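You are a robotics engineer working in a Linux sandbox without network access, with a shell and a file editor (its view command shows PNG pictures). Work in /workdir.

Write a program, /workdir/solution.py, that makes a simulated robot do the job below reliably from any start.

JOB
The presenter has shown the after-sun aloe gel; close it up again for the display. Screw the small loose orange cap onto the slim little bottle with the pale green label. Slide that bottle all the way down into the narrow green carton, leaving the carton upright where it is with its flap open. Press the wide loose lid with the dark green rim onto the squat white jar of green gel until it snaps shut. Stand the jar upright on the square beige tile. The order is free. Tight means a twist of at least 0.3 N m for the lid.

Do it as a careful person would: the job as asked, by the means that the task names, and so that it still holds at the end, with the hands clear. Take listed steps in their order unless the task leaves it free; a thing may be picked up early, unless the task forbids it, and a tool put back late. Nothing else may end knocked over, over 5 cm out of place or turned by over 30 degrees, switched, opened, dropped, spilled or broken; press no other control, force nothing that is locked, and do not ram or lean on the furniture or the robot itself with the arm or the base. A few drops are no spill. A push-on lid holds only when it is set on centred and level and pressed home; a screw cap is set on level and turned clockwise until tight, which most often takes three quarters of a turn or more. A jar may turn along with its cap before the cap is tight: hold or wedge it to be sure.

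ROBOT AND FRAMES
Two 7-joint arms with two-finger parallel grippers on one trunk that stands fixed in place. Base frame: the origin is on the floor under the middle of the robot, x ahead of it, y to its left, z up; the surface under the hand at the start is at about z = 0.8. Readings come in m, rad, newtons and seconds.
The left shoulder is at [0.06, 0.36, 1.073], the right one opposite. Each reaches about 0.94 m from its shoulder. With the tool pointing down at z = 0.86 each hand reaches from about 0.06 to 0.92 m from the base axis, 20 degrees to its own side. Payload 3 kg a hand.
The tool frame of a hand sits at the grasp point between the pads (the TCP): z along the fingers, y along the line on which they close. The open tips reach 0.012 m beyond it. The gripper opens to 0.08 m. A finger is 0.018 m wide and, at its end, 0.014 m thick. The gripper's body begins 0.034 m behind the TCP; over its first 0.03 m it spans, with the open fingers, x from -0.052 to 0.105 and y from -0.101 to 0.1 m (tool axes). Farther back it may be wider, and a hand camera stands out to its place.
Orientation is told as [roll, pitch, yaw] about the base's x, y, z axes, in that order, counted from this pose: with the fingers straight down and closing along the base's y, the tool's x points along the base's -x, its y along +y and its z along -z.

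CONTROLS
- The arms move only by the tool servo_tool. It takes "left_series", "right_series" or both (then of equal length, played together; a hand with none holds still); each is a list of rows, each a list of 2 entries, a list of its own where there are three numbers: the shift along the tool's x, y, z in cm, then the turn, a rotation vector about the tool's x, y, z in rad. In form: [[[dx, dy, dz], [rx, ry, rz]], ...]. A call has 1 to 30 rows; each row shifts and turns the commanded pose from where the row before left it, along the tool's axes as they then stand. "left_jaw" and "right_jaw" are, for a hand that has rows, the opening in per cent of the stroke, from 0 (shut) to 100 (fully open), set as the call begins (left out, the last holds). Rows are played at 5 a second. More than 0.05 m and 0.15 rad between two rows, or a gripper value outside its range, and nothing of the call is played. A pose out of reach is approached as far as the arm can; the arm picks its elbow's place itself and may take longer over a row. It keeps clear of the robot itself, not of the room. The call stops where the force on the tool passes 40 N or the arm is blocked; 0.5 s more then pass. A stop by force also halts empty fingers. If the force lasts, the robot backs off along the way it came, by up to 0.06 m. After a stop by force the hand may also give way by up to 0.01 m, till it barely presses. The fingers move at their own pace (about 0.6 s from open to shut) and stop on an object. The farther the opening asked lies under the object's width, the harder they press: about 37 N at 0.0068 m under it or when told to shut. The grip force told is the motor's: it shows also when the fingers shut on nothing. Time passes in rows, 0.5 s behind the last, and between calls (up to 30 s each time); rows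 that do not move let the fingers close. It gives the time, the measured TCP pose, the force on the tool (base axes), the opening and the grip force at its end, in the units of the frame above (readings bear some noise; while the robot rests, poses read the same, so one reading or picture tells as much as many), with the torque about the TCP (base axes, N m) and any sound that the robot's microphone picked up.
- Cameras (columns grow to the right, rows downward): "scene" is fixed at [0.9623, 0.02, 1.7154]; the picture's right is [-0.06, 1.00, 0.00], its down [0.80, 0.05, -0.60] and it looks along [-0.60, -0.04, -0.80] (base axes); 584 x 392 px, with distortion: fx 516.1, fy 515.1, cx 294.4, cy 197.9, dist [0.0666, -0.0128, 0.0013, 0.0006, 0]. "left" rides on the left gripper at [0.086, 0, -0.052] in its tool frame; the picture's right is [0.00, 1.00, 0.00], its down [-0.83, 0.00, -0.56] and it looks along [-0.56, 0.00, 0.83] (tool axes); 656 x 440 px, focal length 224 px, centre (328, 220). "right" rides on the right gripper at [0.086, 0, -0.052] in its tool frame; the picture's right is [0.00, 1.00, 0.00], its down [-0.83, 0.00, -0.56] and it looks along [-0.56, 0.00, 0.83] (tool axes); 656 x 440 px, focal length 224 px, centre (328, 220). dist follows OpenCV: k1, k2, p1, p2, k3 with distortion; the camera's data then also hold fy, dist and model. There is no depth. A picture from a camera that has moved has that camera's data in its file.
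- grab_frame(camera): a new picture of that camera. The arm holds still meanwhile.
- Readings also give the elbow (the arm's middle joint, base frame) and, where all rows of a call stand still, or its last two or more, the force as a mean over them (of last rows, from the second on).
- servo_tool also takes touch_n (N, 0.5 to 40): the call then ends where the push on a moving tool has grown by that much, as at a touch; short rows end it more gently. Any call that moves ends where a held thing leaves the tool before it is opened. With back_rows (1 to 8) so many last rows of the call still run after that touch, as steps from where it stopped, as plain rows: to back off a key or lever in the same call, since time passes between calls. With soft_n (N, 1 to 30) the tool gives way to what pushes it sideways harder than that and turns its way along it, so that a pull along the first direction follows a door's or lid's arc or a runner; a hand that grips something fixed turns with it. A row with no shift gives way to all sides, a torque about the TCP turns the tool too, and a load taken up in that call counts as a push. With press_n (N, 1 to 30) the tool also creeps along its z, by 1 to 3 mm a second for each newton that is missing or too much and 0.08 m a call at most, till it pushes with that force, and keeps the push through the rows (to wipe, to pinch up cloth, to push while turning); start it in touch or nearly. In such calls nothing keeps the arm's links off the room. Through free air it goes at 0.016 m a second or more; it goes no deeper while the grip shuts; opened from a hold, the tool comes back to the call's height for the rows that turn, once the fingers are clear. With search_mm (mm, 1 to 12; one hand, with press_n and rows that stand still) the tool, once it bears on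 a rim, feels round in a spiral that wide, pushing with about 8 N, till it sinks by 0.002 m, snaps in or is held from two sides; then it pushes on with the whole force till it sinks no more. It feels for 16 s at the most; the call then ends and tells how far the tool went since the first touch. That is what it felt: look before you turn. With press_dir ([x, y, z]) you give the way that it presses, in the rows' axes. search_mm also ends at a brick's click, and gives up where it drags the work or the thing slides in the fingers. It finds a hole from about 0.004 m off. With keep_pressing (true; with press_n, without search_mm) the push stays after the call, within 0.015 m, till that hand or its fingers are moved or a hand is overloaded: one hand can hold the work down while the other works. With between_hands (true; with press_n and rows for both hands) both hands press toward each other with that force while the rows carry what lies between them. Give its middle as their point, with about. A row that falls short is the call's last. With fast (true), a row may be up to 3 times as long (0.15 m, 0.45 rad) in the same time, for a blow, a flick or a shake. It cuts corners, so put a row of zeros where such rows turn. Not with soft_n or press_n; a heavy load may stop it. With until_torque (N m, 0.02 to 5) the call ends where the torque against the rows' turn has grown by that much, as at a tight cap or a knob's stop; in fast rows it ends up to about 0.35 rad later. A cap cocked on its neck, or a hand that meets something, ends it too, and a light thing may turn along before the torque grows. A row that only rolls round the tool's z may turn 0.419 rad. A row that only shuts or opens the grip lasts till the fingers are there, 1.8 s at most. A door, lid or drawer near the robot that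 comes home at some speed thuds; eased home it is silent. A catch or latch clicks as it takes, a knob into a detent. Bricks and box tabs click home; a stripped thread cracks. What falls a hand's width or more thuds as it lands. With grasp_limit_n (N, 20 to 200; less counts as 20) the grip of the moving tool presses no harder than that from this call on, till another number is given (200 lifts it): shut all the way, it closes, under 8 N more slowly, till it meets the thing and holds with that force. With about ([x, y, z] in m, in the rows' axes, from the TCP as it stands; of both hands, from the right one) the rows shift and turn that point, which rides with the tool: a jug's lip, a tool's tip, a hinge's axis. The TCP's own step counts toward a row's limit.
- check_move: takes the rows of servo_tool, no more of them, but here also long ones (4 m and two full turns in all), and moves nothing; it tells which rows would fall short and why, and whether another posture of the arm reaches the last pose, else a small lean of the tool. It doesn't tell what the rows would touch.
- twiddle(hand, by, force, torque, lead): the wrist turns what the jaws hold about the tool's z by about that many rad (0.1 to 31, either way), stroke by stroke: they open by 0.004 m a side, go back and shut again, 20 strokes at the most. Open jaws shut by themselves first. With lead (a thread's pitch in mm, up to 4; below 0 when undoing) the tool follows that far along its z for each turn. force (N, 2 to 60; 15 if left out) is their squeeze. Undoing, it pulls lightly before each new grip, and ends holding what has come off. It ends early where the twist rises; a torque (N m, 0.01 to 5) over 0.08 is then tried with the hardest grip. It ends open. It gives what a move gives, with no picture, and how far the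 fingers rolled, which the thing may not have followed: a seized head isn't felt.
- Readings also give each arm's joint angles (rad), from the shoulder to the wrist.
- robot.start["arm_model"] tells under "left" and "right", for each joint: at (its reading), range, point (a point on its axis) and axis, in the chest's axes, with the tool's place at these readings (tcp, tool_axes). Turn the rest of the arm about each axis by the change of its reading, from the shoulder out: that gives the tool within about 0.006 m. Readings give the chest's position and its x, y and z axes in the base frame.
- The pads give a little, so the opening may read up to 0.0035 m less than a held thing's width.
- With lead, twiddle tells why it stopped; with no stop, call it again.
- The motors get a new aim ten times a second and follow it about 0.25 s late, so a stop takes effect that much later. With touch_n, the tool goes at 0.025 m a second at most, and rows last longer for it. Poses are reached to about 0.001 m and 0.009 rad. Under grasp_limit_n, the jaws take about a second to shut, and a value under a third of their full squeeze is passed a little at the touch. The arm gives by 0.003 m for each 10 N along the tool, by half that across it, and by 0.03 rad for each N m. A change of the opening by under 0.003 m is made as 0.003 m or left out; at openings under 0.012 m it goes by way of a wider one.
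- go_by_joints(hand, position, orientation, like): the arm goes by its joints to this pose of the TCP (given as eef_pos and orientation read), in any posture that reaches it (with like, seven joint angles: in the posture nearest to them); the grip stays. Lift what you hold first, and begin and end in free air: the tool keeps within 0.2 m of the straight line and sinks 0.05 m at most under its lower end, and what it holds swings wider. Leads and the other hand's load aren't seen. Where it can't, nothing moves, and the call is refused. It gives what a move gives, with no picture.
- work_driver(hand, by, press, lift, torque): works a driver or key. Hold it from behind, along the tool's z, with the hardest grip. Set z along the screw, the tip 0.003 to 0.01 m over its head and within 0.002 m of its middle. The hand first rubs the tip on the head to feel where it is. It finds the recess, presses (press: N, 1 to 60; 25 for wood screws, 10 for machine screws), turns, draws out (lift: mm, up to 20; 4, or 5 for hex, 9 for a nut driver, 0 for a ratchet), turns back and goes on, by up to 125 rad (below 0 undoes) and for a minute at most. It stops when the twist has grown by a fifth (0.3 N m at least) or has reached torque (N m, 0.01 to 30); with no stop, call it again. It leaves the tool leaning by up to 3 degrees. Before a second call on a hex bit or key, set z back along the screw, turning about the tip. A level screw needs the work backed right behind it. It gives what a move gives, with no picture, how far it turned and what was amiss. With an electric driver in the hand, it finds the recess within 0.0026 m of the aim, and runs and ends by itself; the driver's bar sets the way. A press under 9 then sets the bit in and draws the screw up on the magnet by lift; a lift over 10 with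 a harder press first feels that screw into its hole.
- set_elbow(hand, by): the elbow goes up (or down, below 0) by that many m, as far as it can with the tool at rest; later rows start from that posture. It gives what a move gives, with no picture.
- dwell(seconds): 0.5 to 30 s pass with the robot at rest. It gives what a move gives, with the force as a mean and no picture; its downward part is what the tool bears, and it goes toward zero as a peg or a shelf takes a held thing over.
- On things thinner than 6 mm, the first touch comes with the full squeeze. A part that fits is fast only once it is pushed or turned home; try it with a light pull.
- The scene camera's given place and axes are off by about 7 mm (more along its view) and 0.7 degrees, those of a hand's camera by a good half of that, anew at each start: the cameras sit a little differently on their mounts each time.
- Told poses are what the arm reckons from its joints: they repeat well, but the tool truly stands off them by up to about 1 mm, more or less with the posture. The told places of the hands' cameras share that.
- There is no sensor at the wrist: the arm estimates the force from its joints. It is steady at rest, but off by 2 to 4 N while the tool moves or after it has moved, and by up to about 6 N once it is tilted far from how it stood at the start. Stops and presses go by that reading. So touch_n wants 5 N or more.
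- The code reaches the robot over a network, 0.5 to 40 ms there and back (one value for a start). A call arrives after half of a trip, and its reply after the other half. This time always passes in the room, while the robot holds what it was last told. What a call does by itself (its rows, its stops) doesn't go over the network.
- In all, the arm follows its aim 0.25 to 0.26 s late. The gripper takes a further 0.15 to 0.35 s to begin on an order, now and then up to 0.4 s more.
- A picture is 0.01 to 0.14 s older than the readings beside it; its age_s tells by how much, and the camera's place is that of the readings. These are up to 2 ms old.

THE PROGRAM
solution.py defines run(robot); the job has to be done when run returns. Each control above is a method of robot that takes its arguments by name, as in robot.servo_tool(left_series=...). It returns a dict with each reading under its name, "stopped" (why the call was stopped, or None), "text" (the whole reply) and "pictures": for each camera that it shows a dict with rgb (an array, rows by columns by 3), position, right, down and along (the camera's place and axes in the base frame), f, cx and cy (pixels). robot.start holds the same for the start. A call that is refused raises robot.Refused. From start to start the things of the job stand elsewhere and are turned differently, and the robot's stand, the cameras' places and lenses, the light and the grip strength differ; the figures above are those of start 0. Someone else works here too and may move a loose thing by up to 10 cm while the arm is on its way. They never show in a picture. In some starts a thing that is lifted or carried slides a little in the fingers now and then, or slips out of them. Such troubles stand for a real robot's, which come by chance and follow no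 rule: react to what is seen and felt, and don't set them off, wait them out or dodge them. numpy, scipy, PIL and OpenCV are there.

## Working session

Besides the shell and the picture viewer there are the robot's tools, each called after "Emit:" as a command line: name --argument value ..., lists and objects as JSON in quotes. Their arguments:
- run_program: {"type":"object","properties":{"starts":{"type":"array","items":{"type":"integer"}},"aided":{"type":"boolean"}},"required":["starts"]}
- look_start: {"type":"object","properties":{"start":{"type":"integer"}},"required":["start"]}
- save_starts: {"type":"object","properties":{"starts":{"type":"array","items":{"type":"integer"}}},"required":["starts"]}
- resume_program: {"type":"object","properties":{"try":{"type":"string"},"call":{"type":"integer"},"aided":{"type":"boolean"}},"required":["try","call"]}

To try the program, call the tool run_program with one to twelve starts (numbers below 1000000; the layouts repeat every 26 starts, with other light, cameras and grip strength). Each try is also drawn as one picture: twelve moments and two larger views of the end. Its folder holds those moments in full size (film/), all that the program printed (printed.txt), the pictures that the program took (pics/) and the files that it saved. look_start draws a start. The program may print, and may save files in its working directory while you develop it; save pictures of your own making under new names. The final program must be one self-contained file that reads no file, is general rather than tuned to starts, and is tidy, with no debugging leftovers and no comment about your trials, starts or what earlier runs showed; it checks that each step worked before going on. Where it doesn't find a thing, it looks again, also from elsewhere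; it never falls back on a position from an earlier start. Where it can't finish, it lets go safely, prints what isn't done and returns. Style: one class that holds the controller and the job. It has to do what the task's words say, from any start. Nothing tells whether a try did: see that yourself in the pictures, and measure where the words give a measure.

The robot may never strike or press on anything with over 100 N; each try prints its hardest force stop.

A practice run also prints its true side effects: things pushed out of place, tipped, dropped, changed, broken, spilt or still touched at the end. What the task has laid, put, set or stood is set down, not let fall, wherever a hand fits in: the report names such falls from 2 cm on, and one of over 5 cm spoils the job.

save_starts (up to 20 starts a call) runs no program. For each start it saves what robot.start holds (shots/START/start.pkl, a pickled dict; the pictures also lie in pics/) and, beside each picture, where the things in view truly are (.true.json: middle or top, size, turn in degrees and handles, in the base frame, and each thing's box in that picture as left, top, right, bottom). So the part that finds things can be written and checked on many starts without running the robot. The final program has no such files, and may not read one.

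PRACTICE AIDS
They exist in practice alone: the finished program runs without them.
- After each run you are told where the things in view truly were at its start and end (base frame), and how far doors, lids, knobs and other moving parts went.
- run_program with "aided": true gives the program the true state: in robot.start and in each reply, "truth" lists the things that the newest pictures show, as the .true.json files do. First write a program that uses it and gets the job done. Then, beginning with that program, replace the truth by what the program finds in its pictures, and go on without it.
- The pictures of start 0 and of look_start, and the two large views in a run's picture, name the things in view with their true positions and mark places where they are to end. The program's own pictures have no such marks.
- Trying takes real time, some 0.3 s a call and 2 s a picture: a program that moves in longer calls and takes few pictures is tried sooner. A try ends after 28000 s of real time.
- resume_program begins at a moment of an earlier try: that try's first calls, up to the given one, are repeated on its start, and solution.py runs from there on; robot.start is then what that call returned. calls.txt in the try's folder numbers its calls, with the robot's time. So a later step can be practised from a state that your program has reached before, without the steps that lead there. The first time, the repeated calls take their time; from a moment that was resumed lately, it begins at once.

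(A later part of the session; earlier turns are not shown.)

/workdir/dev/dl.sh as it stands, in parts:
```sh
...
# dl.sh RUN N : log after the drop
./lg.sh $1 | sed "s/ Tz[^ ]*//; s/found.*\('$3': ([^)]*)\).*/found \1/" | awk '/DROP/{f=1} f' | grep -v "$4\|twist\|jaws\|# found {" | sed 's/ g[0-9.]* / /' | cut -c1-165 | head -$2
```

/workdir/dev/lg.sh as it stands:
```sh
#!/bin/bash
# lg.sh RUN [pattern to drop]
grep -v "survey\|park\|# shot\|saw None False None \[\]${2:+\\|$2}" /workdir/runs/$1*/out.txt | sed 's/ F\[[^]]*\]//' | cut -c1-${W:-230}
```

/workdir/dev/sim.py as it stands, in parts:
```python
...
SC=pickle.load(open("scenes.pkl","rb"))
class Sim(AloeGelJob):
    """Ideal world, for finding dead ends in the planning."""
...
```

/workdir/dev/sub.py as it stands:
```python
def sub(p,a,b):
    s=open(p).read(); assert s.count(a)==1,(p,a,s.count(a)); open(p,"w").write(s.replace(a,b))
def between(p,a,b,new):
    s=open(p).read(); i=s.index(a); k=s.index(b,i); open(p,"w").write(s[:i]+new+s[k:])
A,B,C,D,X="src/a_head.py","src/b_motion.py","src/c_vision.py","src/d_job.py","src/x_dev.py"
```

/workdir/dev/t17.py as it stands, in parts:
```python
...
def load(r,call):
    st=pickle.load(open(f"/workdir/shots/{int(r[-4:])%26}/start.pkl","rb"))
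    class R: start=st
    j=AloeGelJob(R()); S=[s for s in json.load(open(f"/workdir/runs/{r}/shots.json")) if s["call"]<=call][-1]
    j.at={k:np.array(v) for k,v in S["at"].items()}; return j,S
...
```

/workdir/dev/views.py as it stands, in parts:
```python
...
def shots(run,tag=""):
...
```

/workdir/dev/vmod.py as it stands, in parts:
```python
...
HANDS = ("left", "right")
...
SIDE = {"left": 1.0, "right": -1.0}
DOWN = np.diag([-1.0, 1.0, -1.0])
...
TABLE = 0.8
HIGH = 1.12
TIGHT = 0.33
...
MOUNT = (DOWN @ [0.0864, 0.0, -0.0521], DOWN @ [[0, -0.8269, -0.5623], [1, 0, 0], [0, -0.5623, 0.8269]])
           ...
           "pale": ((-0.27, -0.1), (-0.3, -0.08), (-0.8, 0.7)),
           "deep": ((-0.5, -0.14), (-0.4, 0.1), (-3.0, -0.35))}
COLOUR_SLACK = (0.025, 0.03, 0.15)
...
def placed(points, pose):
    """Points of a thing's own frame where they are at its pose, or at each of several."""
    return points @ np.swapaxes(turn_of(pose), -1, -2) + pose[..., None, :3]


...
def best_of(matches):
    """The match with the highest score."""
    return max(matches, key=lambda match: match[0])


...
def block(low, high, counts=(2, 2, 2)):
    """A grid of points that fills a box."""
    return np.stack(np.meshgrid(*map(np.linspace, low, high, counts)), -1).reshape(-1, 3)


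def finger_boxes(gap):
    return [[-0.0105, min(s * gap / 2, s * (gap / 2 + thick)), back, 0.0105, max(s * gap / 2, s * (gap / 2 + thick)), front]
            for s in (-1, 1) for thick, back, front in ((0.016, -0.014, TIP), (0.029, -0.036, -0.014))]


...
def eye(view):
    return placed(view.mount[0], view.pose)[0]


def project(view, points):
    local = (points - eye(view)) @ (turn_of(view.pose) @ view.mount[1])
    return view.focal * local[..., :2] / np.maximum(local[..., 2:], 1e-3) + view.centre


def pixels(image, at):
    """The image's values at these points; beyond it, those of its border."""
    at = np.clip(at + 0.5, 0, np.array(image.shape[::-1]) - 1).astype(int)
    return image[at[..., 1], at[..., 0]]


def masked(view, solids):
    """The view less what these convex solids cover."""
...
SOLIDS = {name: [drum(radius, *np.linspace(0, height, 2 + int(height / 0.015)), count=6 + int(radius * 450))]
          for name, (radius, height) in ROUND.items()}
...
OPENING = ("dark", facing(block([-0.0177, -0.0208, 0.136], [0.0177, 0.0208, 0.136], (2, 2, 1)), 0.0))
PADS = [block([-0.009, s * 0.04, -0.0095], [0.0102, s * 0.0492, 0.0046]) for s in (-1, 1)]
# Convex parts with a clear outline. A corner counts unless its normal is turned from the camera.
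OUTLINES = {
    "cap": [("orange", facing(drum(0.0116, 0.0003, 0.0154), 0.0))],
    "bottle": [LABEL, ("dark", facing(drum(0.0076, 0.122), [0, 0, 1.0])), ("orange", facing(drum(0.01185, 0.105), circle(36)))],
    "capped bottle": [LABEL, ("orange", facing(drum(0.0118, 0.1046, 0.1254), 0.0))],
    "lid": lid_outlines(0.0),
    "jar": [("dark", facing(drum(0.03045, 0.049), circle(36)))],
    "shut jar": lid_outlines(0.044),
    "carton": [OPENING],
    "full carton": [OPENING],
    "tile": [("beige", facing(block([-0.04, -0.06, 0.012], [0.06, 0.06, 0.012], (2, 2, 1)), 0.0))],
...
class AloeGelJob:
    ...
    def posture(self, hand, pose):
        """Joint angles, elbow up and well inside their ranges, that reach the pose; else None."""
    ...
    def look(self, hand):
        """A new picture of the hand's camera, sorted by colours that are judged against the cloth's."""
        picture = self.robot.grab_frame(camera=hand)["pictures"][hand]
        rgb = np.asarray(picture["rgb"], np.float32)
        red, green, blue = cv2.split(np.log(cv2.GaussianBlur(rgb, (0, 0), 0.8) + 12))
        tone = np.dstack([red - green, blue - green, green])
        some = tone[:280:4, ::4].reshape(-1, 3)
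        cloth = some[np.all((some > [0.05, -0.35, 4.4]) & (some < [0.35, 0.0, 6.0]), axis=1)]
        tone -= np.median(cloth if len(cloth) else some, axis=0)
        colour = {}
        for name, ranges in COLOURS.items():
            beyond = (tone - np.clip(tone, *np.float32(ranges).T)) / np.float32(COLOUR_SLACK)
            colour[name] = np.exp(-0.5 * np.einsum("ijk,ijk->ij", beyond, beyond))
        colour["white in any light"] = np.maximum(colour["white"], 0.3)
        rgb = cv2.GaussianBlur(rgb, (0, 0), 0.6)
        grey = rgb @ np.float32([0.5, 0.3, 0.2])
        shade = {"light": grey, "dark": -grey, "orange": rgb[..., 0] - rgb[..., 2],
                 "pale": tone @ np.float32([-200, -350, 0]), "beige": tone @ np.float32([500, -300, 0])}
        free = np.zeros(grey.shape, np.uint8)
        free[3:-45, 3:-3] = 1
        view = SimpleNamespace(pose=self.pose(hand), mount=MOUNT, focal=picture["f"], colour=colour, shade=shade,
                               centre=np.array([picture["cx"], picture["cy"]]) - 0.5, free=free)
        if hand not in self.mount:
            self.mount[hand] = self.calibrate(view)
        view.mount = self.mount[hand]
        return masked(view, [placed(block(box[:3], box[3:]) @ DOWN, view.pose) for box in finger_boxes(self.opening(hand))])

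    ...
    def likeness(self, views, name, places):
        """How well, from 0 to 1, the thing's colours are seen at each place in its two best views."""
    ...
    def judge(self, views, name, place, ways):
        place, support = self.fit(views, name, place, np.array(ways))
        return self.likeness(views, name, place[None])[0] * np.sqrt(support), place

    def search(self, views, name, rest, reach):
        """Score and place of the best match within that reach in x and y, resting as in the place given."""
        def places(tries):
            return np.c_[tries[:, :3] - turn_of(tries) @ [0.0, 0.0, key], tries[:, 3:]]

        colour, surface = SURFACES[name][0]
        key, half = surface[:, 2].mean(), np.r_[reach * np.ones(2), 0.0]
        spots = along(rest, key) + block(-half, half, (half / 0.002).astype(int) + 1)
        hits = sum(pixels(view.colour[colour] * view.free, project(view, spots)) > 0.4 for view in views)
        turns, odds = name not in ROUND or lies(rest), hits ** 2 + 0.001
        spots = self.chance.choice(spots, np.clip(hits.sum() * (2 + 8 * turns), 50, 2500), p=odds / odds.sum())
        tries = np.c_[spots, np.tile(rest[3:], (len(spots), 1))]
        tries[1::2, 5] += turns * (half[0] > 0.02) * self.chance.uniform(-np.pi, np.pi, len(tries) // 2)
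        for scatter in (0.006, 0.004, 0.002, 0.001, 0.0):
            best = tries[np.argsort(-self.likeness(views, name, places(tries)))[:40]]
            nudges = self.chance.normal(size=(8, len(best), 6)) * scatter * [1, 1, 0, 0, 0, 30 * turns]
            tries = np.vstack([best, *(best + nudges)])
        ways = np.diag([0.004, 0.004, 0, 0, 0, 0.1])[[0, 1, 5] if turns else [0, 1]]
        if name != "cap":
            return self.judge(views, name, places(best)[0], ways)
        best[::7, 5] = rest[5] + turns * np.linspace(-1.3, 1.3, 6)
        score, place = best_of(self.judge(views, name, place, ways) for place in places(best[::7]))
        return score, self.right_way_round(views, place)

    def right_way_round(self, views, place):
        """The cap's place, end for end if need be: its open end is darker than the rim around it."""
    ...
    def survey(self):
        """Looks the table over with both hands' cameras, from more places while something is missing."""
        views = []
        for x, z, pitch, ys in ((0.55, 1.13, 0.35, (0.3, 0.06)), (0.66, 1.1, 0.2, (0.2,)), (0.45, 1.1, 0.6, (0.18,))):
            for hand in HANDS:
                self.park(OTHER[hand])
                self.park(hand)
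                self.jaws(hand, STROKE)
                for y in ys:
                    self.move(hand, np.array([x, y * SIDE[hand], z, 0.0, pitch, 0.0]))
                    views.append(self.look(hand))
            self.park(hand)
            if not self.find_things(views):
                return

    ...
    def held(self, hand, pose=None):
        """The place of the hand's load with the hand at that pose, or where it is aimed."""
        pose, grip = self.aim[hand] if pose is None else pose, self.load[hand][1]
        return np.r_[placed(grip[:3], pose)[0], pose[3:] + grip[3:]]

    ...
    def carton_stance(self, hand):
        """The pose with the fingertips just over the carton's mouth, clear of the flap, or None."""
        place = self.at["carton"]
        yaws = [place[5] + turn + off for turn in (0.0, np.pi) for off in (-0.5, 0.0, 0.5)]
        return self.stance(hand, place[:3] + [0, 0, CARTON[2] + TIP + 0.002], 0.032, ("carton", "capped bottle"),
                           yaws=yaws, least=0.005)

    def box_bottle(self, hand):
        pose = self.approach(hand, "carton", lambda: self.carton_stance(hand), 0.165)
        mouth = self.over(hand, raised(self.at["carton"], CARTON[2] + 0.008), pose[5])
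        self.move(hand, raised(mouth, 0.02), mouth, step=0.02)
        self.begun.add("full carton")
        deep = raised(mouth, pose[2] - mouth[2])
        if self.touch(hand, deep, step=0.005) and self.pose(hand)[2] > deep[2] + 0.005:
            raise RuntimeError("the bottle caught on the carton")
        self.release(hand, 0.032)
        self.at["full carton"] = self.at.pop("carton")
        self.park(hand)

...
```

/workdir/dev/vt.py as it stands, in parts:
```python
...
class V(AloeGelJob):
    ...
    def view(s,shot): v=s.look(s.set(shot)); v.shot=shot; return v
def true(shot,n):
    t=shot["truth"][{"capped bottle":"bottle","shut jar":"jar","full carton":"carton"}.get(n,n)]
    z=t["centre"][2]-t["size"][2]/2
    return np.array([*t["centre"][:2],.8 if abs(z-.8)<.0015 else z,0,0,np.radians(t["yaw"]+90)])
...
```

```bash
cd /workdir/dev && grep -m1 found ../runs/023_start2011/out.txt | cut -c1-200; cat > t23.py <<'E'
from vt import *
for r in ["023_start2011","016_start2005","020_start2014","020_start2022","020_start2018"]:
    A=shots("/workdir/runs/"+r); j=V(); vs=[j.view(s) for s in A[:4]]; p=true(A[3],"carton")
    P=p+np.radians(np.arange(-180,180,15))[:,None]*np.eye(6)[5]
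    print(r,np.round(j.likeness(vs,"carton",P)*100).astype(int).tolist())
    t=time.time(); print("   ",[round(float(j.judge(vs,"carton",q,np.diag([0.004, 0.004, 0, 0, 0, 0.1])[[0,1,5]])[0]),2) for q in P[::6]],round(time.time()-t,2))
A=shots("/workdir/runs/023_start2011"); j=V(); vs=[j.view(s) for s in A[:4]]
for k in (17,18):
    s=A[k]; v=j.view(s); n,g=s["load"]; j.load["left"]=(n,np.array(g)); v=masked(v,[placed(SOLIDS[n][0],j.held("left",v.pose))]); p=true(s,"carton")
    print(k,j.likeness([v],"carton",p[None]),j.judge([v],"carton",p,np.diag([0.004, 0.004, 0, 0, 0, 0.1])[[0,1,5]])[0],[round(float(j.search([v],"carton",p,.012)[0]),2) for _ in range(8)])
E
python t23.py
```

```text
  # found {'carton': (0.51, [-0.1, -0.7, 0.0], 0.0), 'bottle': (0.88, [0.1, -0.7, 0.0], 0.0), 'jar': (0.85, [0.7, -1.0, -0.5], 0.0), 'lid': (0.95, [0.2, -0.8, 0.0], 0.0), 'cap': (0.95, [0.5, -0.4, 0.0
023_start2011 [47, 43, 52, 53, 59, 70, 84, 85, 83, 79, 81, 84, 89, 81, 74, 62, 57, 56, 54, 54, 56, 48, 49, 48]
    [0.44, 0.53, 0.8, 0.34] 0.11
016_start2005 [93, 90, 86, 84, 82, 86, 94, 90, 89, 88, 86, 91, 97, 91, 73, 71, 66, 65, 67, 74, 72, 72, 74, 84]
    [0.74, 0.64, 0.76, 0.47] 0.1
020_start2014 [94, 93, 78, 73, 63, 56, 52, 48, 58, 65, 77, 91, 97, 92, 76, 65, 58, 53, 57, 55, 58, 65, 76, 86]
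    [0.79, 0.26, 0.82, 0.36] 0.09
020_start2022 [64, 64, 63, 59, 57, 64, 74, 78, 76, 81, 86, 91, 96, 87, 79, 65, 57, 56, 49, 55, 56, 63, 66, 64]
    [0.59, 0.45, 0.87, 0.31] 0.11
020_start2018 [77, 77, 75, 76, 88, 91, 89, 79, 78, 80, 84, 92, 99, 89, 83, 75, 72, 80, 87, 82, 81, 73, 69, 72]
    [0.57, 0.55, 0.74, 0.58] 0.17
17 [0.74011044] 0.7170708263515994 [0.72, 0.72, 0.72, 0.72, 0.72, 0.72, 0.72, 0.72]
18 [0.24875235] 0.2424381288300522 [0.52, 0.52, 0.52, 0.52, 0.52, 0.52, 0.52, 0.52]
```

```bash
cd /workdir/dev && cp -r src old/src_c5 && python - <<'E'
from sub import *
sub(C,'''        if name != "cap":
            return self.judge(views, name, places(best)[0], ways)
        best[::7, 5] = rest[5] + turns * np.linspace(-1.3, 1.3, 6)
        score, place = best_of(self.judge(views, name, place, ways) for place in places(best[::7]))
        return score, self.right_way_round(views, place)
''','''        if name == "cap":
            best[::7, 5] = rest[5] + turns * np.linspace(-1.3, 1.3, 6)
            score, place = best_of(self.judge(views, name, place, ways) for place in places(best[::7]))
            return score, self.right_way_round(views, place)
        starts = places(best[:1])
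        if any_yaw:
            quarters = np.split(places(best[0] + np.outer(np.radians(np.arange(-45, 315, 5)), np.eye(6)[5])), 4)
            starts = [quarter[self.likeness(views, name, quarter).argmax()] for quarter in quarters]
        return best_of(self.judge(views, name, place, ways) for place in starts)
''')
sub(C,'''        tries[1::2, 5] += turns * (half[0] > 0.02) * self.chance.uniform(-np.pi, np.pi, len(tries) // 2)
''','''        any_yaw = turns and half[0] > 0.02
        tries[1::2, 5] += any_yaw * self.chance.uniform(-np.pi, np.pi, len(tries) // 2)
''')
sub(C,'''        colour["white in any light"] = np.maximum(colour["white"], 0.3)
''','''        colour["white in any light"] = np.maximum(colour["white"], 0.3)
        colour["pale"] = np.maximum(colour["pale"], colour["bleached"] * (green > np.log(240)))
''')
sub(A,'''           "deep": (''','''           "bleached": ((-0.27, -0.1), (-0.1, 0.0), (-0.8, 0.9)),
           "deep": (''')
sub(A,'''PADS = [''','''FLAP = ("pale", np.array([[x, s * y, z, 0, 0, up] for s in (-1, 1)
                          for x, y, z, up in ((0.02, 0.023, 0.136, -1), (0.0594, 0.023, 0.143, 0), (0.062, 0.021, 0.157, 0))]))
PADS = [''')
sub(A,'''    "carton": [OPENING],
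    "full carton": [OPENING],''','''    "carton": [OPENING, FLAP],
    "full carton": [OPENING, FLAP],''')
E
python t23.py; cat > t24.py <<'E'
from vt import *
ims=[]
for r,ks in (("023_start2011",(0,1,17,18)),("016_start2005",(1,3)),("020_start2014",(1,3)),("020_start2018",(0,1,3,2))):
  A=shots("/workdir/runs/"+r); j=V()
  for s in A[:4]: j.view(s)
  for k in ks:
    s=A[k]; v=j.view(s); im=np.ascontiguousarray(s["pic"]["rgb"][...,::-1]).copy()
    p=true(A[3],"carton"); c=project(v,placed(np.array([.02,0,.136]),p))[0].astype(int)
    im=cv2.resize(im,None,fx=4,fy=4,interpolation=cv2.INTER_CUBIC)
    for o in (OPENING,FLAP):
        q=project(v,placed(o[1][:,:3],p)); cv2.polylines(im,[cv2.convexHull(((q+.5)*4).astype(np.int32))],True,(0,0,255),1)
    im=cv2.copyMakeBorder(im,180,1800,180,1800,0); c=np.maximum(c,0); ims.append(im[c[1]*4:c[1]*4+360,c[0]*4:c[0]*4+360])
cv2.imwrite("v/a.png",np.vstack([np.hstack(ims[i:i+4]) for i in (0,4,8)]))
E
python t24.py
```

```text
023_start2011 [48, 43, 52, 54, 60, 71, 85, 87, 86, 83, 86, 91, 98, 90, 82, 70, 63, 59, 55, 54, 57, 48, 50, 50]
    [0.31, 0.4, 0.79, 0.24] 0.2
016_start2005 [93, 90, 86, 84, 82, 86, 94, 90, 89, 88, 86, 91, 97, 91, 73, 71, 66, 65, 67, 74, 72, 72, 74, 84]
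    [0.57, 0.63, 0.76, 0.34] 0.25
020_start2014 [94, 93, 78, 73, 63, 56, 52, 48, 58, 65, 77, 91, 97, 92, 76, 65, 58, 53, 57, 55, 58, 65, 76, 86]
    [0.61, 0.19, 0.76, 0.28] 0.12
020_start2022 [64, 64, 63, 59, 57, 64, 75, 79, 76, 81, 86, 92, 99, 90, 82, 72, 63, 59, 50, 55, 56, 63, 66, 64]
    [0.43, 0.33, 0.76, 0.23] 0.14
020_start2018 [77, 77, 75, 76, 88, 91, 89, 79, 78, 80, 84, 92, 99, 89, 83, 75, 72, 80, 87, 82, 81, 73, 69, 72]
    [0.44, 0.38, 0.73, 0.45] 0.14
17 [0.77366182] 0.7426012720143107 [0.73, 0.74, 0.74, 0.73, 0.74, 0.74, 0.73, 0.74]
18 [0.24875235] 0.23633606142783833 [0.52, 0.52, 0.52, 0.52, 0.52, 0.52, 0.52, 0.52]
```

View /workdir/dev/v/a.png

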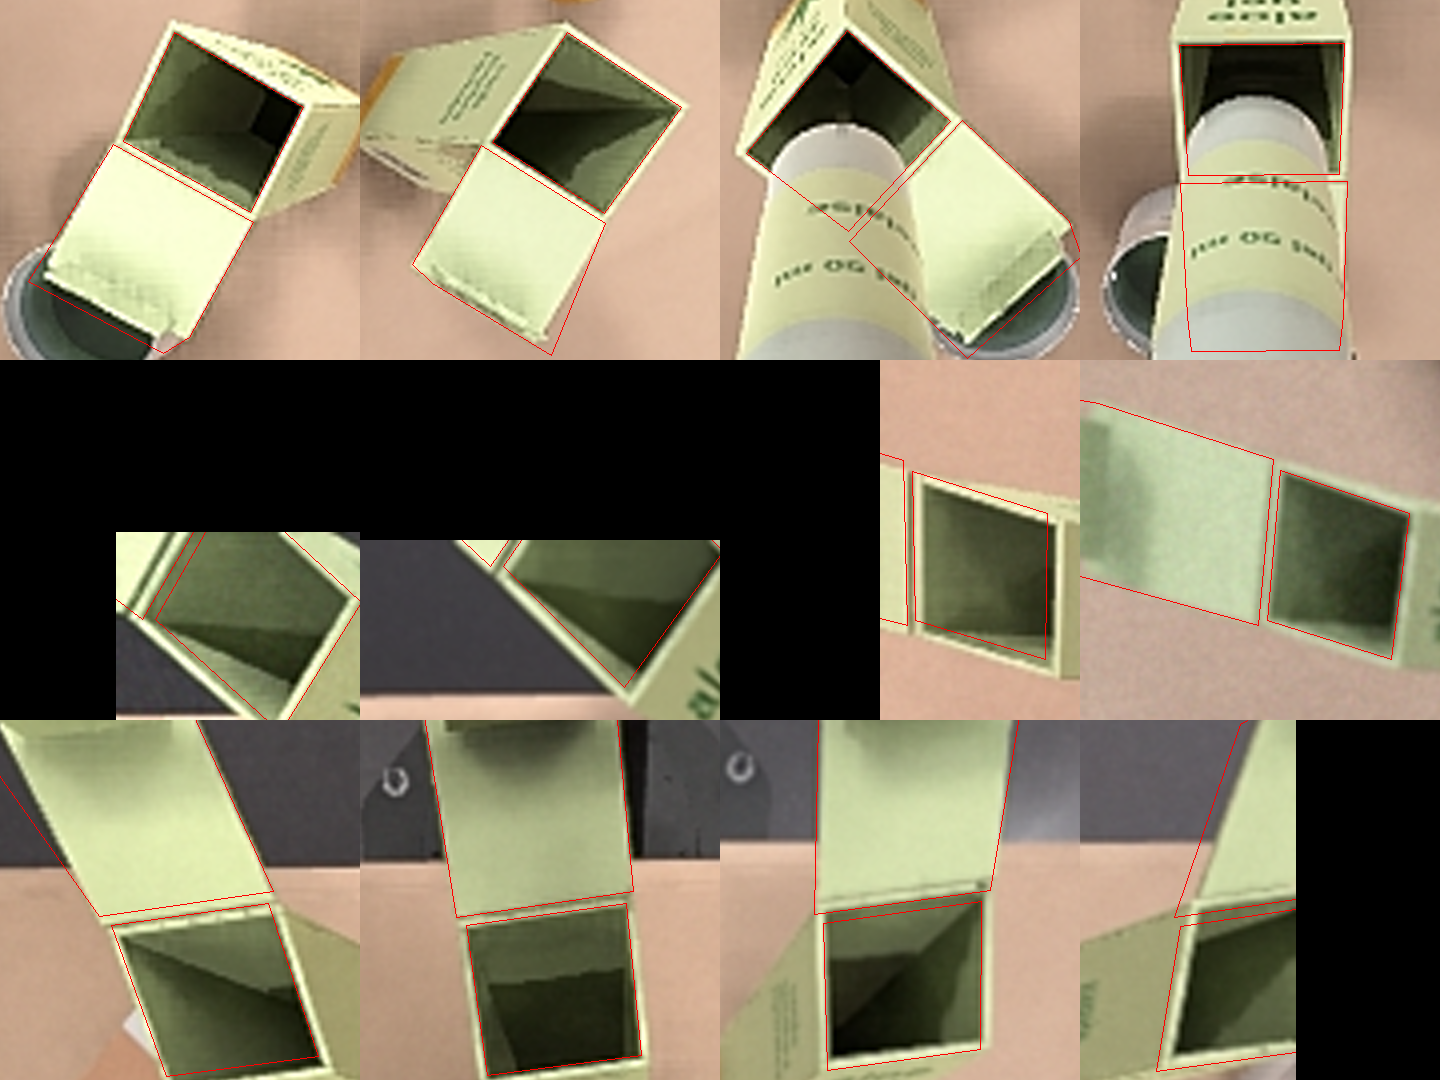

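```bash
cd /workdir/dev && python - <<'E'
from sub import *
between(A,'FLAP = (','PADS = [','''FLAP = ("pale", np.array([[x, y, z, 0, 0, up] for y in (-0.023, 0.023) for x, z, up in ((0.02, 0.136, -1), (0.0594, 0.143, 0))]))
''')
E
python t23.py; cat > t25.py <<'E'
from sim import *
j=Sim(0,0,0,0)
print(np.round([SC[L][0]["carton"][:2] for L in sorted(SC)],2).tolist())
print({n:(np.round(np.min([SC[L][0][n][:2] for L in SC],0),2).tolist(),np.round(np.max([SC[L][0][n][:2] for L in SC],0),2).tolist()) for n in SC[0][0]})
for cfg in ([(.55,.3,1.13,.35),(.55,.06,1.13,.35)],[(.55,.3,1.13,.35),(.5,.06,1.13,.35)],[(.52,.28,1.14,.35),(.52,.06,1.14,.35)],[(.5,.28,1.14,.35),(.5,.06,1.14,.35)],[(.52,.28,1.14,.42),(.52,.06,1.14,.42)]):
    vs=[]
    for h in HANDS:
        for x,y,z,p in cfg:
            pose=np.array([x,y*SIDE[h],z,0,p,0]); free=np.zeros((440,656),np.uint8); free[3:-45,3:-3]=1
            v=SimpleNamespace(pose=pose,mount=MOUNT,focal=224,centre=np.array([328,220.]),free=free); q=j.posture(h,pose)
            if h=="left": print("  ",None if q is None else np.round(q,2).tolist())
            vs.append(masked(v,[placed(block(b[:3],b[3:])@DOWN,pose) for b in finger_boxes(.08)]))
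    print(cfg)
    for n in SC[0][0]:
        print("     ",n,"".join(str(sum(pixels(v.free,project(v,placed(np.vstack(SOLIDS[n]),SC[L][0][n]))).mean()>.97 for v in vs)) for L in sorted(SC)))
E
python t25.py
```

```text
023_start2011 [48, 43, 52, 54, 60, 71, 85, 87, 86, 83, 86, 91, 98, 90, 82, 70, 63, 59, 55, 54, 57, 48, 50, 50]
    [0.33, 0.41, 0.8, 0.25] 0.2
016_start2005 [93, 90, 86, 84, 82, 86, 94, 90, 89, 88, 86, 91, 97, 91, 73, 71, 66, 65, 67, 74, 72, 72, 74, 84]
    [0.58, 0.63, 0.76, 0.34] 0.22
020_start2014 [94, 93, 78, 73, 63, 56, 52, 48, 58, 65, 77, 91, 97, 92, 76, 65, 58, 53, 57, 55, 58, 65, 76, 86]
    [0.62, 0.2, 0.79, 0.29] 0.19
020_start2022 [64, 64, 63, 59, 57, 64, 75, 79, 76, 81, 86, 92, 99, 90, 82, 72, 63, 59, 50, 55, 56, 63, 66, 64]
    [0.44, 0.34, 0.81, 0.24] 0.16
020_start2018 [77, 77, 75, 76, 88, 91, 89, 79, 78, 80, 84, 92, 99, 89, 83, 75, 72, 80, 87, 82, 81, 73, 69, 72]
    [0.45, 0.4, 0.71, 0.46] 0.19
17 [0.77366182] 0.6580800111342702 [0.67, 0.68, 0.68, 0.68, 0.68, 0.68, 0.67, 0.67]
18 [0.24875235] 0.23633606142783833 [0.52, 0.52, 0.52, 0.52, 0.52, 0.52, 0.52, 0.52]
[[0.52, -0.19], [0.53, 0.11], [0.4, 0.25], [0.34, -0.24], [0.58, -0.17], [0.38, -0.06], [0.46, 0.08], [0.37, 0.07], [0.42, 0.06], [0.49, 0.22], [0.42, -0.04], [0.41, 0.04], [0.45, -0.28], [0.54, -0.2], [0.41, 0.08], [0.41, -0.03], [0.39, 0.04], [0.41, 0.17], [0.47, -0.08], [0.37, -0.05], [0.52, 0.12], [0.36, -0.12], [0.43, 0.07], [0.39, 0.09]]
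{'carton': ([0.34, -0.28], [0.58, 0.25]), 'bottle': ([0.34, -0.08], [0.58, 0.39]), 'jar': ([0.38, -0.04], [0.64, 0.35]), 'lid': ([0.55, -0.14], [0.8, 0.01]), 'cap': ([0.38, 0.18], [0.63, 0.33]), 'tile': ([0.31, -0.38], [0.6, -0.05])}
   [0.09, 0.02, 0.02, 1.84, 0.04, 1.62, 0.1]
   [0.42, 0.26, 0.08, 1.54, 0.14, 1.65, 0.49]
[(0.55, 0.3, 1.13, 0.35), (0.55, 0.06, 1.13, 0.35)]
      carton 332033333333233333333033
      bottle 234334333433433333332243
      jar 433443444433334434443444
      lid 444424444444444444444444
      cap 333343333333333333433333
      tile 343433334344333343434333
   [0.09, 0.02, 0.02, 1.84, 0.04, 1.62, 0.1]
   [0.44, 0.11, 0.1, 1.74, 0.17, 1.59, 0.51]
[(0.55, 0.3, 1.13, 0.35), (0.5, 0.06, 1.13, 0.35)]
      carton 333133333333233333333233
      bottle 334334333433433333332343
      jar 433443444433334434443444
      lid 444424444444444444444444
      cap 333343333333333333433333
      tile 343433334344333343434333
   [0.12, -0.06, 0.03, 1.92, 0.05, 1.63, 0.14]
   [0.43, 0.17, 0.09, 1.64, 0.16, 1.64, 0.51]
[(0.52, 0.28, 1.14, 0.35), (0.52, 0.06, 1.14, 0.35)]
      carton 333033334344233443444343
      bottle 334434334434443333332343
      jar 434443444443334434443444
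      lid 444434444444444444444444
      cap 333344334333434434443443
      tile 344434334344334343434333
   [0.12, -0.12, 0.03, 1.99, 0.06, 1.62, 0.15]
   [0.44, 0.11, 0.1, 1.72, 0.17, 1.62, 0.52]
[(0.5, 0.28, 1.14, 0.35), (0.5, 0.06, 1.14, 0.35)]
      carton 333233334344233443444343
      bottle 334434334434443333332343
      jar 434423444443334434443444
      lid 424423443444444443344434
      cap 333344334333434434443443
      tile 344434334344334343434333
   [0.12, -0.01, 0.03, 1.86, 0.06, 1.71, 0.14]
   [0.42, 0.21, 0.09, 1.58, 0.18, 1.72, 0.5]
[(0.52, 0.28, 1.14, 0.42), (0.52, 0.06, 1.14, 0.42)]
      carton 333333334344233443444344
      bottle 334434334434443333332343
      jar 434423444443334434443444
      lid 424423443444444443344434
      cap 333444334433434434443443
      tile 344434344344334343444333
```

```bash
cd /workdir/dev && cat > t26.py <<'E'
from vt import *
F1=FLAP
F2=("pale",np.array([[x,s*y,z,0,0,up] for s in (-1,1) for x,y,z,up in ((0.02,.023,.136,-1),(.04,.0233,.1395,0),(.0594,.023,.143,-1))]))
W=np.diag([0.004, 0.004, 0, 0, 0, 0.1])[[0,1,5]]
rows=[]
for r in sorted(glob.glob("/workdir/runs/01[6-8]*")+glob.glob("/workdir/runs/020*")+glob.glob("/workdir/runs/023_start2011")):
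    A=shots(r); j=V(); vs=[j.view(s) for s in A[:4]]; p=true(A[3],"carton")
    cl=[s for s in A if s["tag"]=="approach/observe" and s["load"] and s["load"][0]=="capped bottle"]
    en=[s for s in A if s["tag"]=="survey"][-4:]; ve=[j.view(s) for s in en]
    out=[]
    for F in ([],[F1],[F2]):
        OUTLINES["carton"]=OUTLINES["full carton"]=[OPENING]+F
        a=[j.judge(vs,"carton",p+k*np.pi/2*np.eye(6)[5],W)[0] for k in range(4)]; c=e=0
        if cl:
            s=cl[0]; v=j.view(s); n,g=s["load"]; h=s["cam"]; j.load[h]=(n,np.array(g)); v=masked(v,[placed(SOLIDS[n][0],j.held(h,v.pose))]); j.load[h]=None
            c,q=j.judge([v],"carton",p,W); e=np.linalg.norm((q-p)[:2])*1e3
        f=j.judge(ve,"full carton",true(en[-1],"carton"),W)[0]
        out+=[a[0],a[0]-max(a[1:]),c,e,f]
    rows.append(out); print(r[-13:],np.round(out,2).tolist())
R=np.array(rows); print(np.round(np.median(R,0),2)); print(np.round(np.sort(R,0)[1],2))
E
python t26.py
```

```text
016_start2002 [0.89, 0.26, 0.0, 0.0, 0.07, 0.79, 0.33, 0.0, 0.0, 0.07, 0.84, 0.34, 0.0, 0.0, 0.07]
016_start2003 [0.97, 0.05, 0.0, 0.0, 0.27, 0.86, 0.14, 0.0, 0.0, 0.25, 0.91, 0.13, 0.0, 0.0, 0.26]
016_start2004 [0.9, 0.21, 0.0, 0.0, 0.94, 0.82, 0.29, 0.0, 0.0, 0.86, 0.86, 0.28, 0.0, 0.0, 0.9]
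016_start2005 [0.76, 0.02, 0.0, 0.0, 0.71, 0.76, 0.13, 0.0, 0.0, 0.71, 0.76, 0.13, 0.0, 0.0, 0.71]
017_start2006 [0.92, 0.34, 0.98, 1.63, 0.91, 0.82, 0.37, 0.91, 1.78, 0.84, 0.87, 0.39, 0.97, 1.66, 0.88]
017_start2007 [0.9, 0.28, 0.98, 0.31, 0.81, 0.8, 0.35, 0.92, 0.19, 0.74, 0.84, 0.35, 0.99, 0.24, 0.77]
017_start2008 [0.91, 0.2, 0.99, 0.68, 0.94, 0.82, 0.3, 0.91, 0.91, 0.84, 0.84, 0.27, 0.92, 0.66, 0.88]
018_start2010 [0.88, 0.07, 0.96, 0.54, 0.9, 0.79, 0.14, 0.91, 0.68, 0.8, 0.82, 0.12, 0.96, 0.6, 0.84]
018_start2011 [0.92, 0.4, 0.92, 0.21, 0.96, 0.82, 0.42, 0.89, 0.22, 0.88, 0.83, 0.4, 0.89, 0.22, 0.91]
018_start2012 [0.85, 0.19, 0.98, 0.31, 0.84, 0.81, 0.32, 0.92, 0.24, 0.8, 0.85, 0.32, 0.98, 0.28, 0.83]
018_start2013 [0.83, 0.37, 0.0, 0.0, 0.23, 0.77, 0.37, 0.0, 0.0, 0.22, 0.78, 0.36, 0.0, 0.0, 0.22]
018_start2014 [0.89, 0.04, 0.0, 0.0, 0.06, 0.83, 0.17, 0.0, 0.0, 0.04, 0.87, 0.15, 0.0, 0.0, 0.05]
018_start2015 [0.96, 0.12, 0.95, 0.45, 0.95, 0.87, 0.23, 0.87, 0.57, 0.86, 0.93, 0.24, 0.94, 0.51, 0.92]
018_start2016 [0.85, 0.2, 0.88, 0.51, 0.88, 0.81, 0.32, 0.82, 0.71, 0.85, 0.87, 0.33, 0.83, 0.54, 0.91]
018_start2017 [0.76, 0.17, 0.96, 0.5, 0.86, 0.66, 0.19, 0.9, 0.58, 0.76, 0.71, 0.2, 0.9, 0.49, 0.83]
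020_start2011 [0.9, 0.37, 0.9, 0.36, 0.96, 0.8, 0.39, 0.88, 0.35, 0.87, 0.82, 0.39, 0.88, 0.36, 0.91]
020_start2013 [0.82, 0.38, 0.97, 1.32, 0.83, 0.73, 0.3, 0.9, 1.53, 0.79, 0.77, 0.35, 0.95, 1.46, 0.8]
020_start2014 [0.82, 0.03, 0.96, 2.07, 0.81, 0.79, 0.17, 0.9, 2.05, 0.79, 0.82, 0.14, 0.96, 2.06, 0.83]
020_start2015 [0.97, 0.12, 0.98, 0.5, 0.96, 0.88, 0.23, 0.9, 0.59, 0.86, 0.94, 0.23, 0.97, 0.53, 0.91]
020_start2018 [0.74, 0.17, 1.0, 0.55, 0.75, 0.71, 0.25, 0.89, 0.37, 0.72, 0.74, 0.25, 0.89, 0.61, 0.75]
020_start2019 [0.92, 0.31, 0.0, 0.0, 0.26, 0.8, 0.33, 0.0, 0.0, 0.23, 0.85, 0.34, 0.0, 0.0, 0.24]
020_start2020 [0.89, 0.31, 1.0, 1.13, 0.87, 0.85, 0.39, 0.92, 1.67, 0.85, 0.86, 0.37, 0.94, 1.1, 0.86]
020_start2021 [0.82, 0.36, 1.0, 0.39, 0.84, 0.76, 0.39, 0.88, 0.69, 0.77, 0.77, 0.38, 0.89, 0.28, 0.81]
020_start2022 [0.9, 0.31, 0.99, 0.81, 0.92, 0.81, 0.37, 0.89, 0.73, 0.81, 0.83, 0.35, 0.93, 0.8, 0.84]
020_start2023 [0.77, 0.13, 0.99, 0.9, 0.79, 0.75, 0.26, 0.87, 1.44, 0.77, 0.75, 0.22, 0.9, 0.88, 0.77]
020_start2024 [0.83, 0.06, 0.97, 0.85, 0.86, 0.77, 0.16, 0.91, 0.67, 0.77, 0.81, 0.15, 0.96, 0.7, 0.81]
020_start2025 [0.94, 0.23, 0.97, 0.89, 0.91, 0.88, 0.35, 0.89, 0.9, 0.83, 0.94, 0.37, 0.96, 0.91, 0.89]
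023_start2011 [0.89, 0.36, 0.75, 0.21, 0.97, 0.8, 0.39, 0.66, 0.29, 0.84, 0.81, 0.38, 0.76, 0.27, 0.88]
[0.89 0.2  0.96 0.47 0.86 0.8  0.31 0.89 0.57 0.8  0.84 0.32 0.9  0.5
 0.83]
[0.76 0.03 0.   0.   0.07 0.71 0.14 0.   0.   0.07 0.74 0.13 0.   0.
 0.07]
```

```bash
cd /workdir/dev && python - <<'E'
from sub import *
between(A,'FLAP = (','PADS = [','''FLAP = ("pale", np.array([[x, s * y, z, 0, 0, up] for s in (-1, 1) for x, y, z, up in (
    (0.02, 0.023, 0.136, -1), (0.04, 0.0233, 0.1395, 0), (0.0594, 0.023, 0.143, -1))]))
''')
sub(C,"((0.55, 1.13, 0.35, (0.3, 0.06)),","((0.52, 1.14, 0.42, (0.28, 0.06)),")
sub(D,"lambda: self.carton_stance(hand), 0.165)","lambda: self.carton_stance(hand), 0.19)")
sub(A,"HIGH = 1.12","HIGH = 1.14")
E
grep -n "FLAP\|HIGH" src/*.py | cut -c1-150; (timeout 500 python sim.py 0 0 "range(1)" | tail -5) ; W=230 ./lg.sh 023_start2013 "twist\|jaws" | sed "s/ Tz[^ ]*//; s/ g[0-9.]* / /" | grep -n "SETBACK\|DROP\|carton\[\|# found" | cut -c1-260 | head -30
```

```text
src/a_head.py:19:HIGH = 1.14
src/a_head.py:232:FLAP = ("pale", np.array([[x, s * y, z, 0, 0, up] for s in (-1, 1) for x, y, z, up in (
src/a_head.py:243:    "carton": [OPENING, FLAP],
src/a_head.py:244:    "full carton": [OPENING, FLAP],
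src/b_motion.py:104:        return self.reaches(hand, *way_out(pose, HIGH)[::-1], backed(pose, 0.05), pose)
0 of 24
1:  # found {'carton': (0.82, [1.0, 1.2, 0.0], 0.0), 'bottle': (0.68, [1.1, 1.8, 0.0], 0.0), 'jar': (0.86, [1.0, 2.0, -0.5], 0.0), 'lid': (0.69, [1.4, 1.4, 0.0], 0.0), 'cap': (0.88, [0.1, 2.0, 0.0], 0.0), 'tile': (0.63, [0.8, 3.3, 0
25:  # SETBACK RuntimeError: the cap slipped out of the left hand
26:  # found {'carton': (0.83, [0.8, 1.0, 0.0], 0.0), 'bottle': (0.6, [0.7, 0.7, 0.0], 0.0), 'jar': (0.89, [1.1, 2.0, -0.5], 0.0), 'lid': (0.76, [1.1, 1.5, 0.0], 0.0), 'cap': (0.91, [-0.1, 1.8, 0.0], 0.0), 'tile': (0.64, [0.7, 3.0, 0
50:  # DROP lid
53:  # SETBACK RuntimeError: the lid slipped out of the right hand
54:  # found {'carton': (0.8, [0.9, 0.9, 0.0], 0.0), 'bottle': (0.6, [1.2, 0.5, 0.0], 0.0), 'jar': (0.83, [1.4, 1.6, -0.5], 0.0), 'lid': (0.76, [1.5, 1.6, 0.0], 0.0), 'cap': (0.89, [0.1, 1.6, 0.0], 0.0), 'tile': (0.61, [0.8, 2.7, 0.0
123:197 t333 approach/travel r [0.4313,0.0998,0.9892][-0.005,-0.007,0.438] o0.0705    bottle[0.42,0.046,0.864]y129t6 jar[0.432,0.097,0.959]y156t5 carton[0.42,0.045,0.869]y-75t6 cap[0.427,0.047,0.921]y60t6 lid[0.431,
124:198 t334 approach/travel r [0.4313,0.0968,0.9801][-0.007,-0.003,0.441] o0.0697    bottle[0.422,0.041,0.866]y129t8 jar[0.433,0.09,0.957]y157t15 carton[0.421,0.039,0.871]y-75t8 cap[0.429,0.038,0.922]y61t8 lid[0.431
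125:199 t336 approach/travel r [0.3504,-0.0498,0.971][0.005,0.007,0.373] o0.0756   thud bottle[0.432,-0.054,0.817]y-173t90 jar[0.404,0.08,0.833]y171t84 carton[0.429,-0.055,0.823]y34t90 cap[0.439,-0.11,0.817]y7t90 lid[0
126:  # DROP shut jar
129:  # SETBACK RuntimeError: the shut jar slipped out of the right hand
130:  # found {'capped bottle': (0.52, [591.2, 173.1, -2.0], 1.6), 'shut jar': (0.57, [2.1, -1.1, 3.0], 1.6), 'tile': (0.69, [0.3, 3.6, 0.0], 0.0)} missing [('carton', 0.11)] 1520
131:  # found {'shut jar': (0.58, [2.4, -1.1, 3.0], 1.6), 'cap': (0.58, [-26.4, 115.3, 7.0], 1.6), 'tile': (0.68, [0.4, 3.5, 0.0], 0.0)} missing [('carton', 0.27), ('bottle', 0.21)] 1455
132:  # found {'shut jar': (0.55, [2.0, -0.8, 3.0], 1.6), 'cap': (0.51, [-25.3, 117.0, 7.0], 1.6), 'tile': (0.65, [3.1, 3.9, 0.0], 0.0)} missing [('carton', 0.28), ('bottle', 0.2)] 2110
139:241 t445 bring/pick l [0.4001,0.1036,0.8597][0.0,0.004,-1.403] o0.0705    jar[0.404,0.08,0.856]y171t84 carton[0.429,-0.055,0.823]y35t90 lid[0.4,0.103,0.859]y-139t84
145:  # found {'shut jar': (0.59, [-0.1, -0.8, 3.0], 1.6), 'cap': (0.6, [-26.4, 115.2, 7.0], 1.6), 'tile': (0.65, [0.3, 3.3, 0.0], 0.0)} missing [('carton', 0.1), ('bottle', 0.22)] 1513
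146:  # found {'shut jar': (0.59, [-0.1, -0.3, 3.0], 1.6), 'cap': (0.6, [-26.3, 115.2, 7.0], 1.6), 'tile': (0.65, [0.3, 3.3, 0.0], 0.0)} missing [('carton', 0.25), ('bottle', 0.19)] 1460
147:  # found {'shut jar': (0.63, [-0.0, -0.9, 3.0], 1.6), 'cap': (0.54, [-25.7, 115.7, 7.0], 1.6), 'tile': (0.6, [2.9, 3.9, 0.0], 0.0)} missing [('carton', 0.26), ('bottle', 0.19)] 2092
162:  # found {'shut jar': (0.8, [1.3, 0.7, -0.5], 0.0), 'cap': (0.59, [-26.1, 113.8, 7.0], 1.6), 'tile': (0.54, [-33.9, -0.6, 0.0], 0.0)} missing [('carton', 0.29), ('bottle', 0.21)] 1474
163:  # found {'shut jar': (0.81, [1.5, 0.4, -0.5], 0.0), 'tile': (0.54, [-33.0, -0.5, 0.0], 0.0)} missing [('carton', 0.2), ('bottle', 0.19), ('cap', 0.46)] 1454
164:  # found {'shut jar': (0.8, [1.3, 0.3, -0.5], 0.0), 'tile': (0.65, [2.9, 3.8, 0.0], 0.0)} missing [('carton', 0.2), ('bottle', 0.18), ('cap', 0.39)] 2109
180:  # SETBACK RuntimeError: the carton is not to be seen
181:  # found {'shut jar': (0.76, [2.3, 0.8, -0.5], 0.0), 'cap': (0.58, [-26.3, 115.6, 7.0], 1.6), 'tile': (0.58, [-0.4, 3.8, 0.0], 0.0)} missing [('carton', 0.11), ('bottle', 0.23)] 1527
182:  # found {'shut jar': (0.76, [2.3, 0.8, -0.5], 0.0), 'cap': (0.59, [-26.4, 115.7, 7.0], 1.6), 'tile': (0.58, [-0.4, 3.8, 0.0], 0.0)} missing [('carton', 0.19), ('bottle', 0.22)] 1475
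183:  # found {'shut jar': (0.76, [2.1, 0.8, -0.5], 0.0), 'cap': (0.52, [-25.7, 116.2, 7.0], 1.6), 'tile': (0.54, [2.4, 4.3, 0.0], 0.0)} missing [('carton', 0.23), ('bottle', 0.21)] 2135
184:  # SETBACK RuntimeError: the carton is not to be seen
185:  # found {'capped bottle': (0.51, [590.3, 175.3, -2.0], 1.6), 'shut jar': (0.74, [2.4, 0.7, -0.5], 0.0), 'tile': (0.57, [-0.2, 3.8, 0.0], 0.0)} missing [('carton', 0.33)] 1542
186:  # found {'shut jar': (0.74, [2.4, 0.7, -0.5], 0.0), 'cap': (0.6, [-26.4, 115.3, 7.0], 1.6), 'tile': (0.57, [-0.1, 3.8, 0.0], 0.0)} missing [('carton', 0.26), ('bottle', 0.2)] 1473
187:  # found {'shut jar': (0.73, [2.3, 0.7, -0.5], 0.0), 'cap': (0.53, [-25.6, 115.9, 7.0], 1.6), 'tile': (0.53, [3.0, 4.5, 0.0], 0.0)} missing [('carton', 0.22), ('bottle', 0.2)] 2134
188:  # SETBACK RuntimeError: the carton is not to be seen
```

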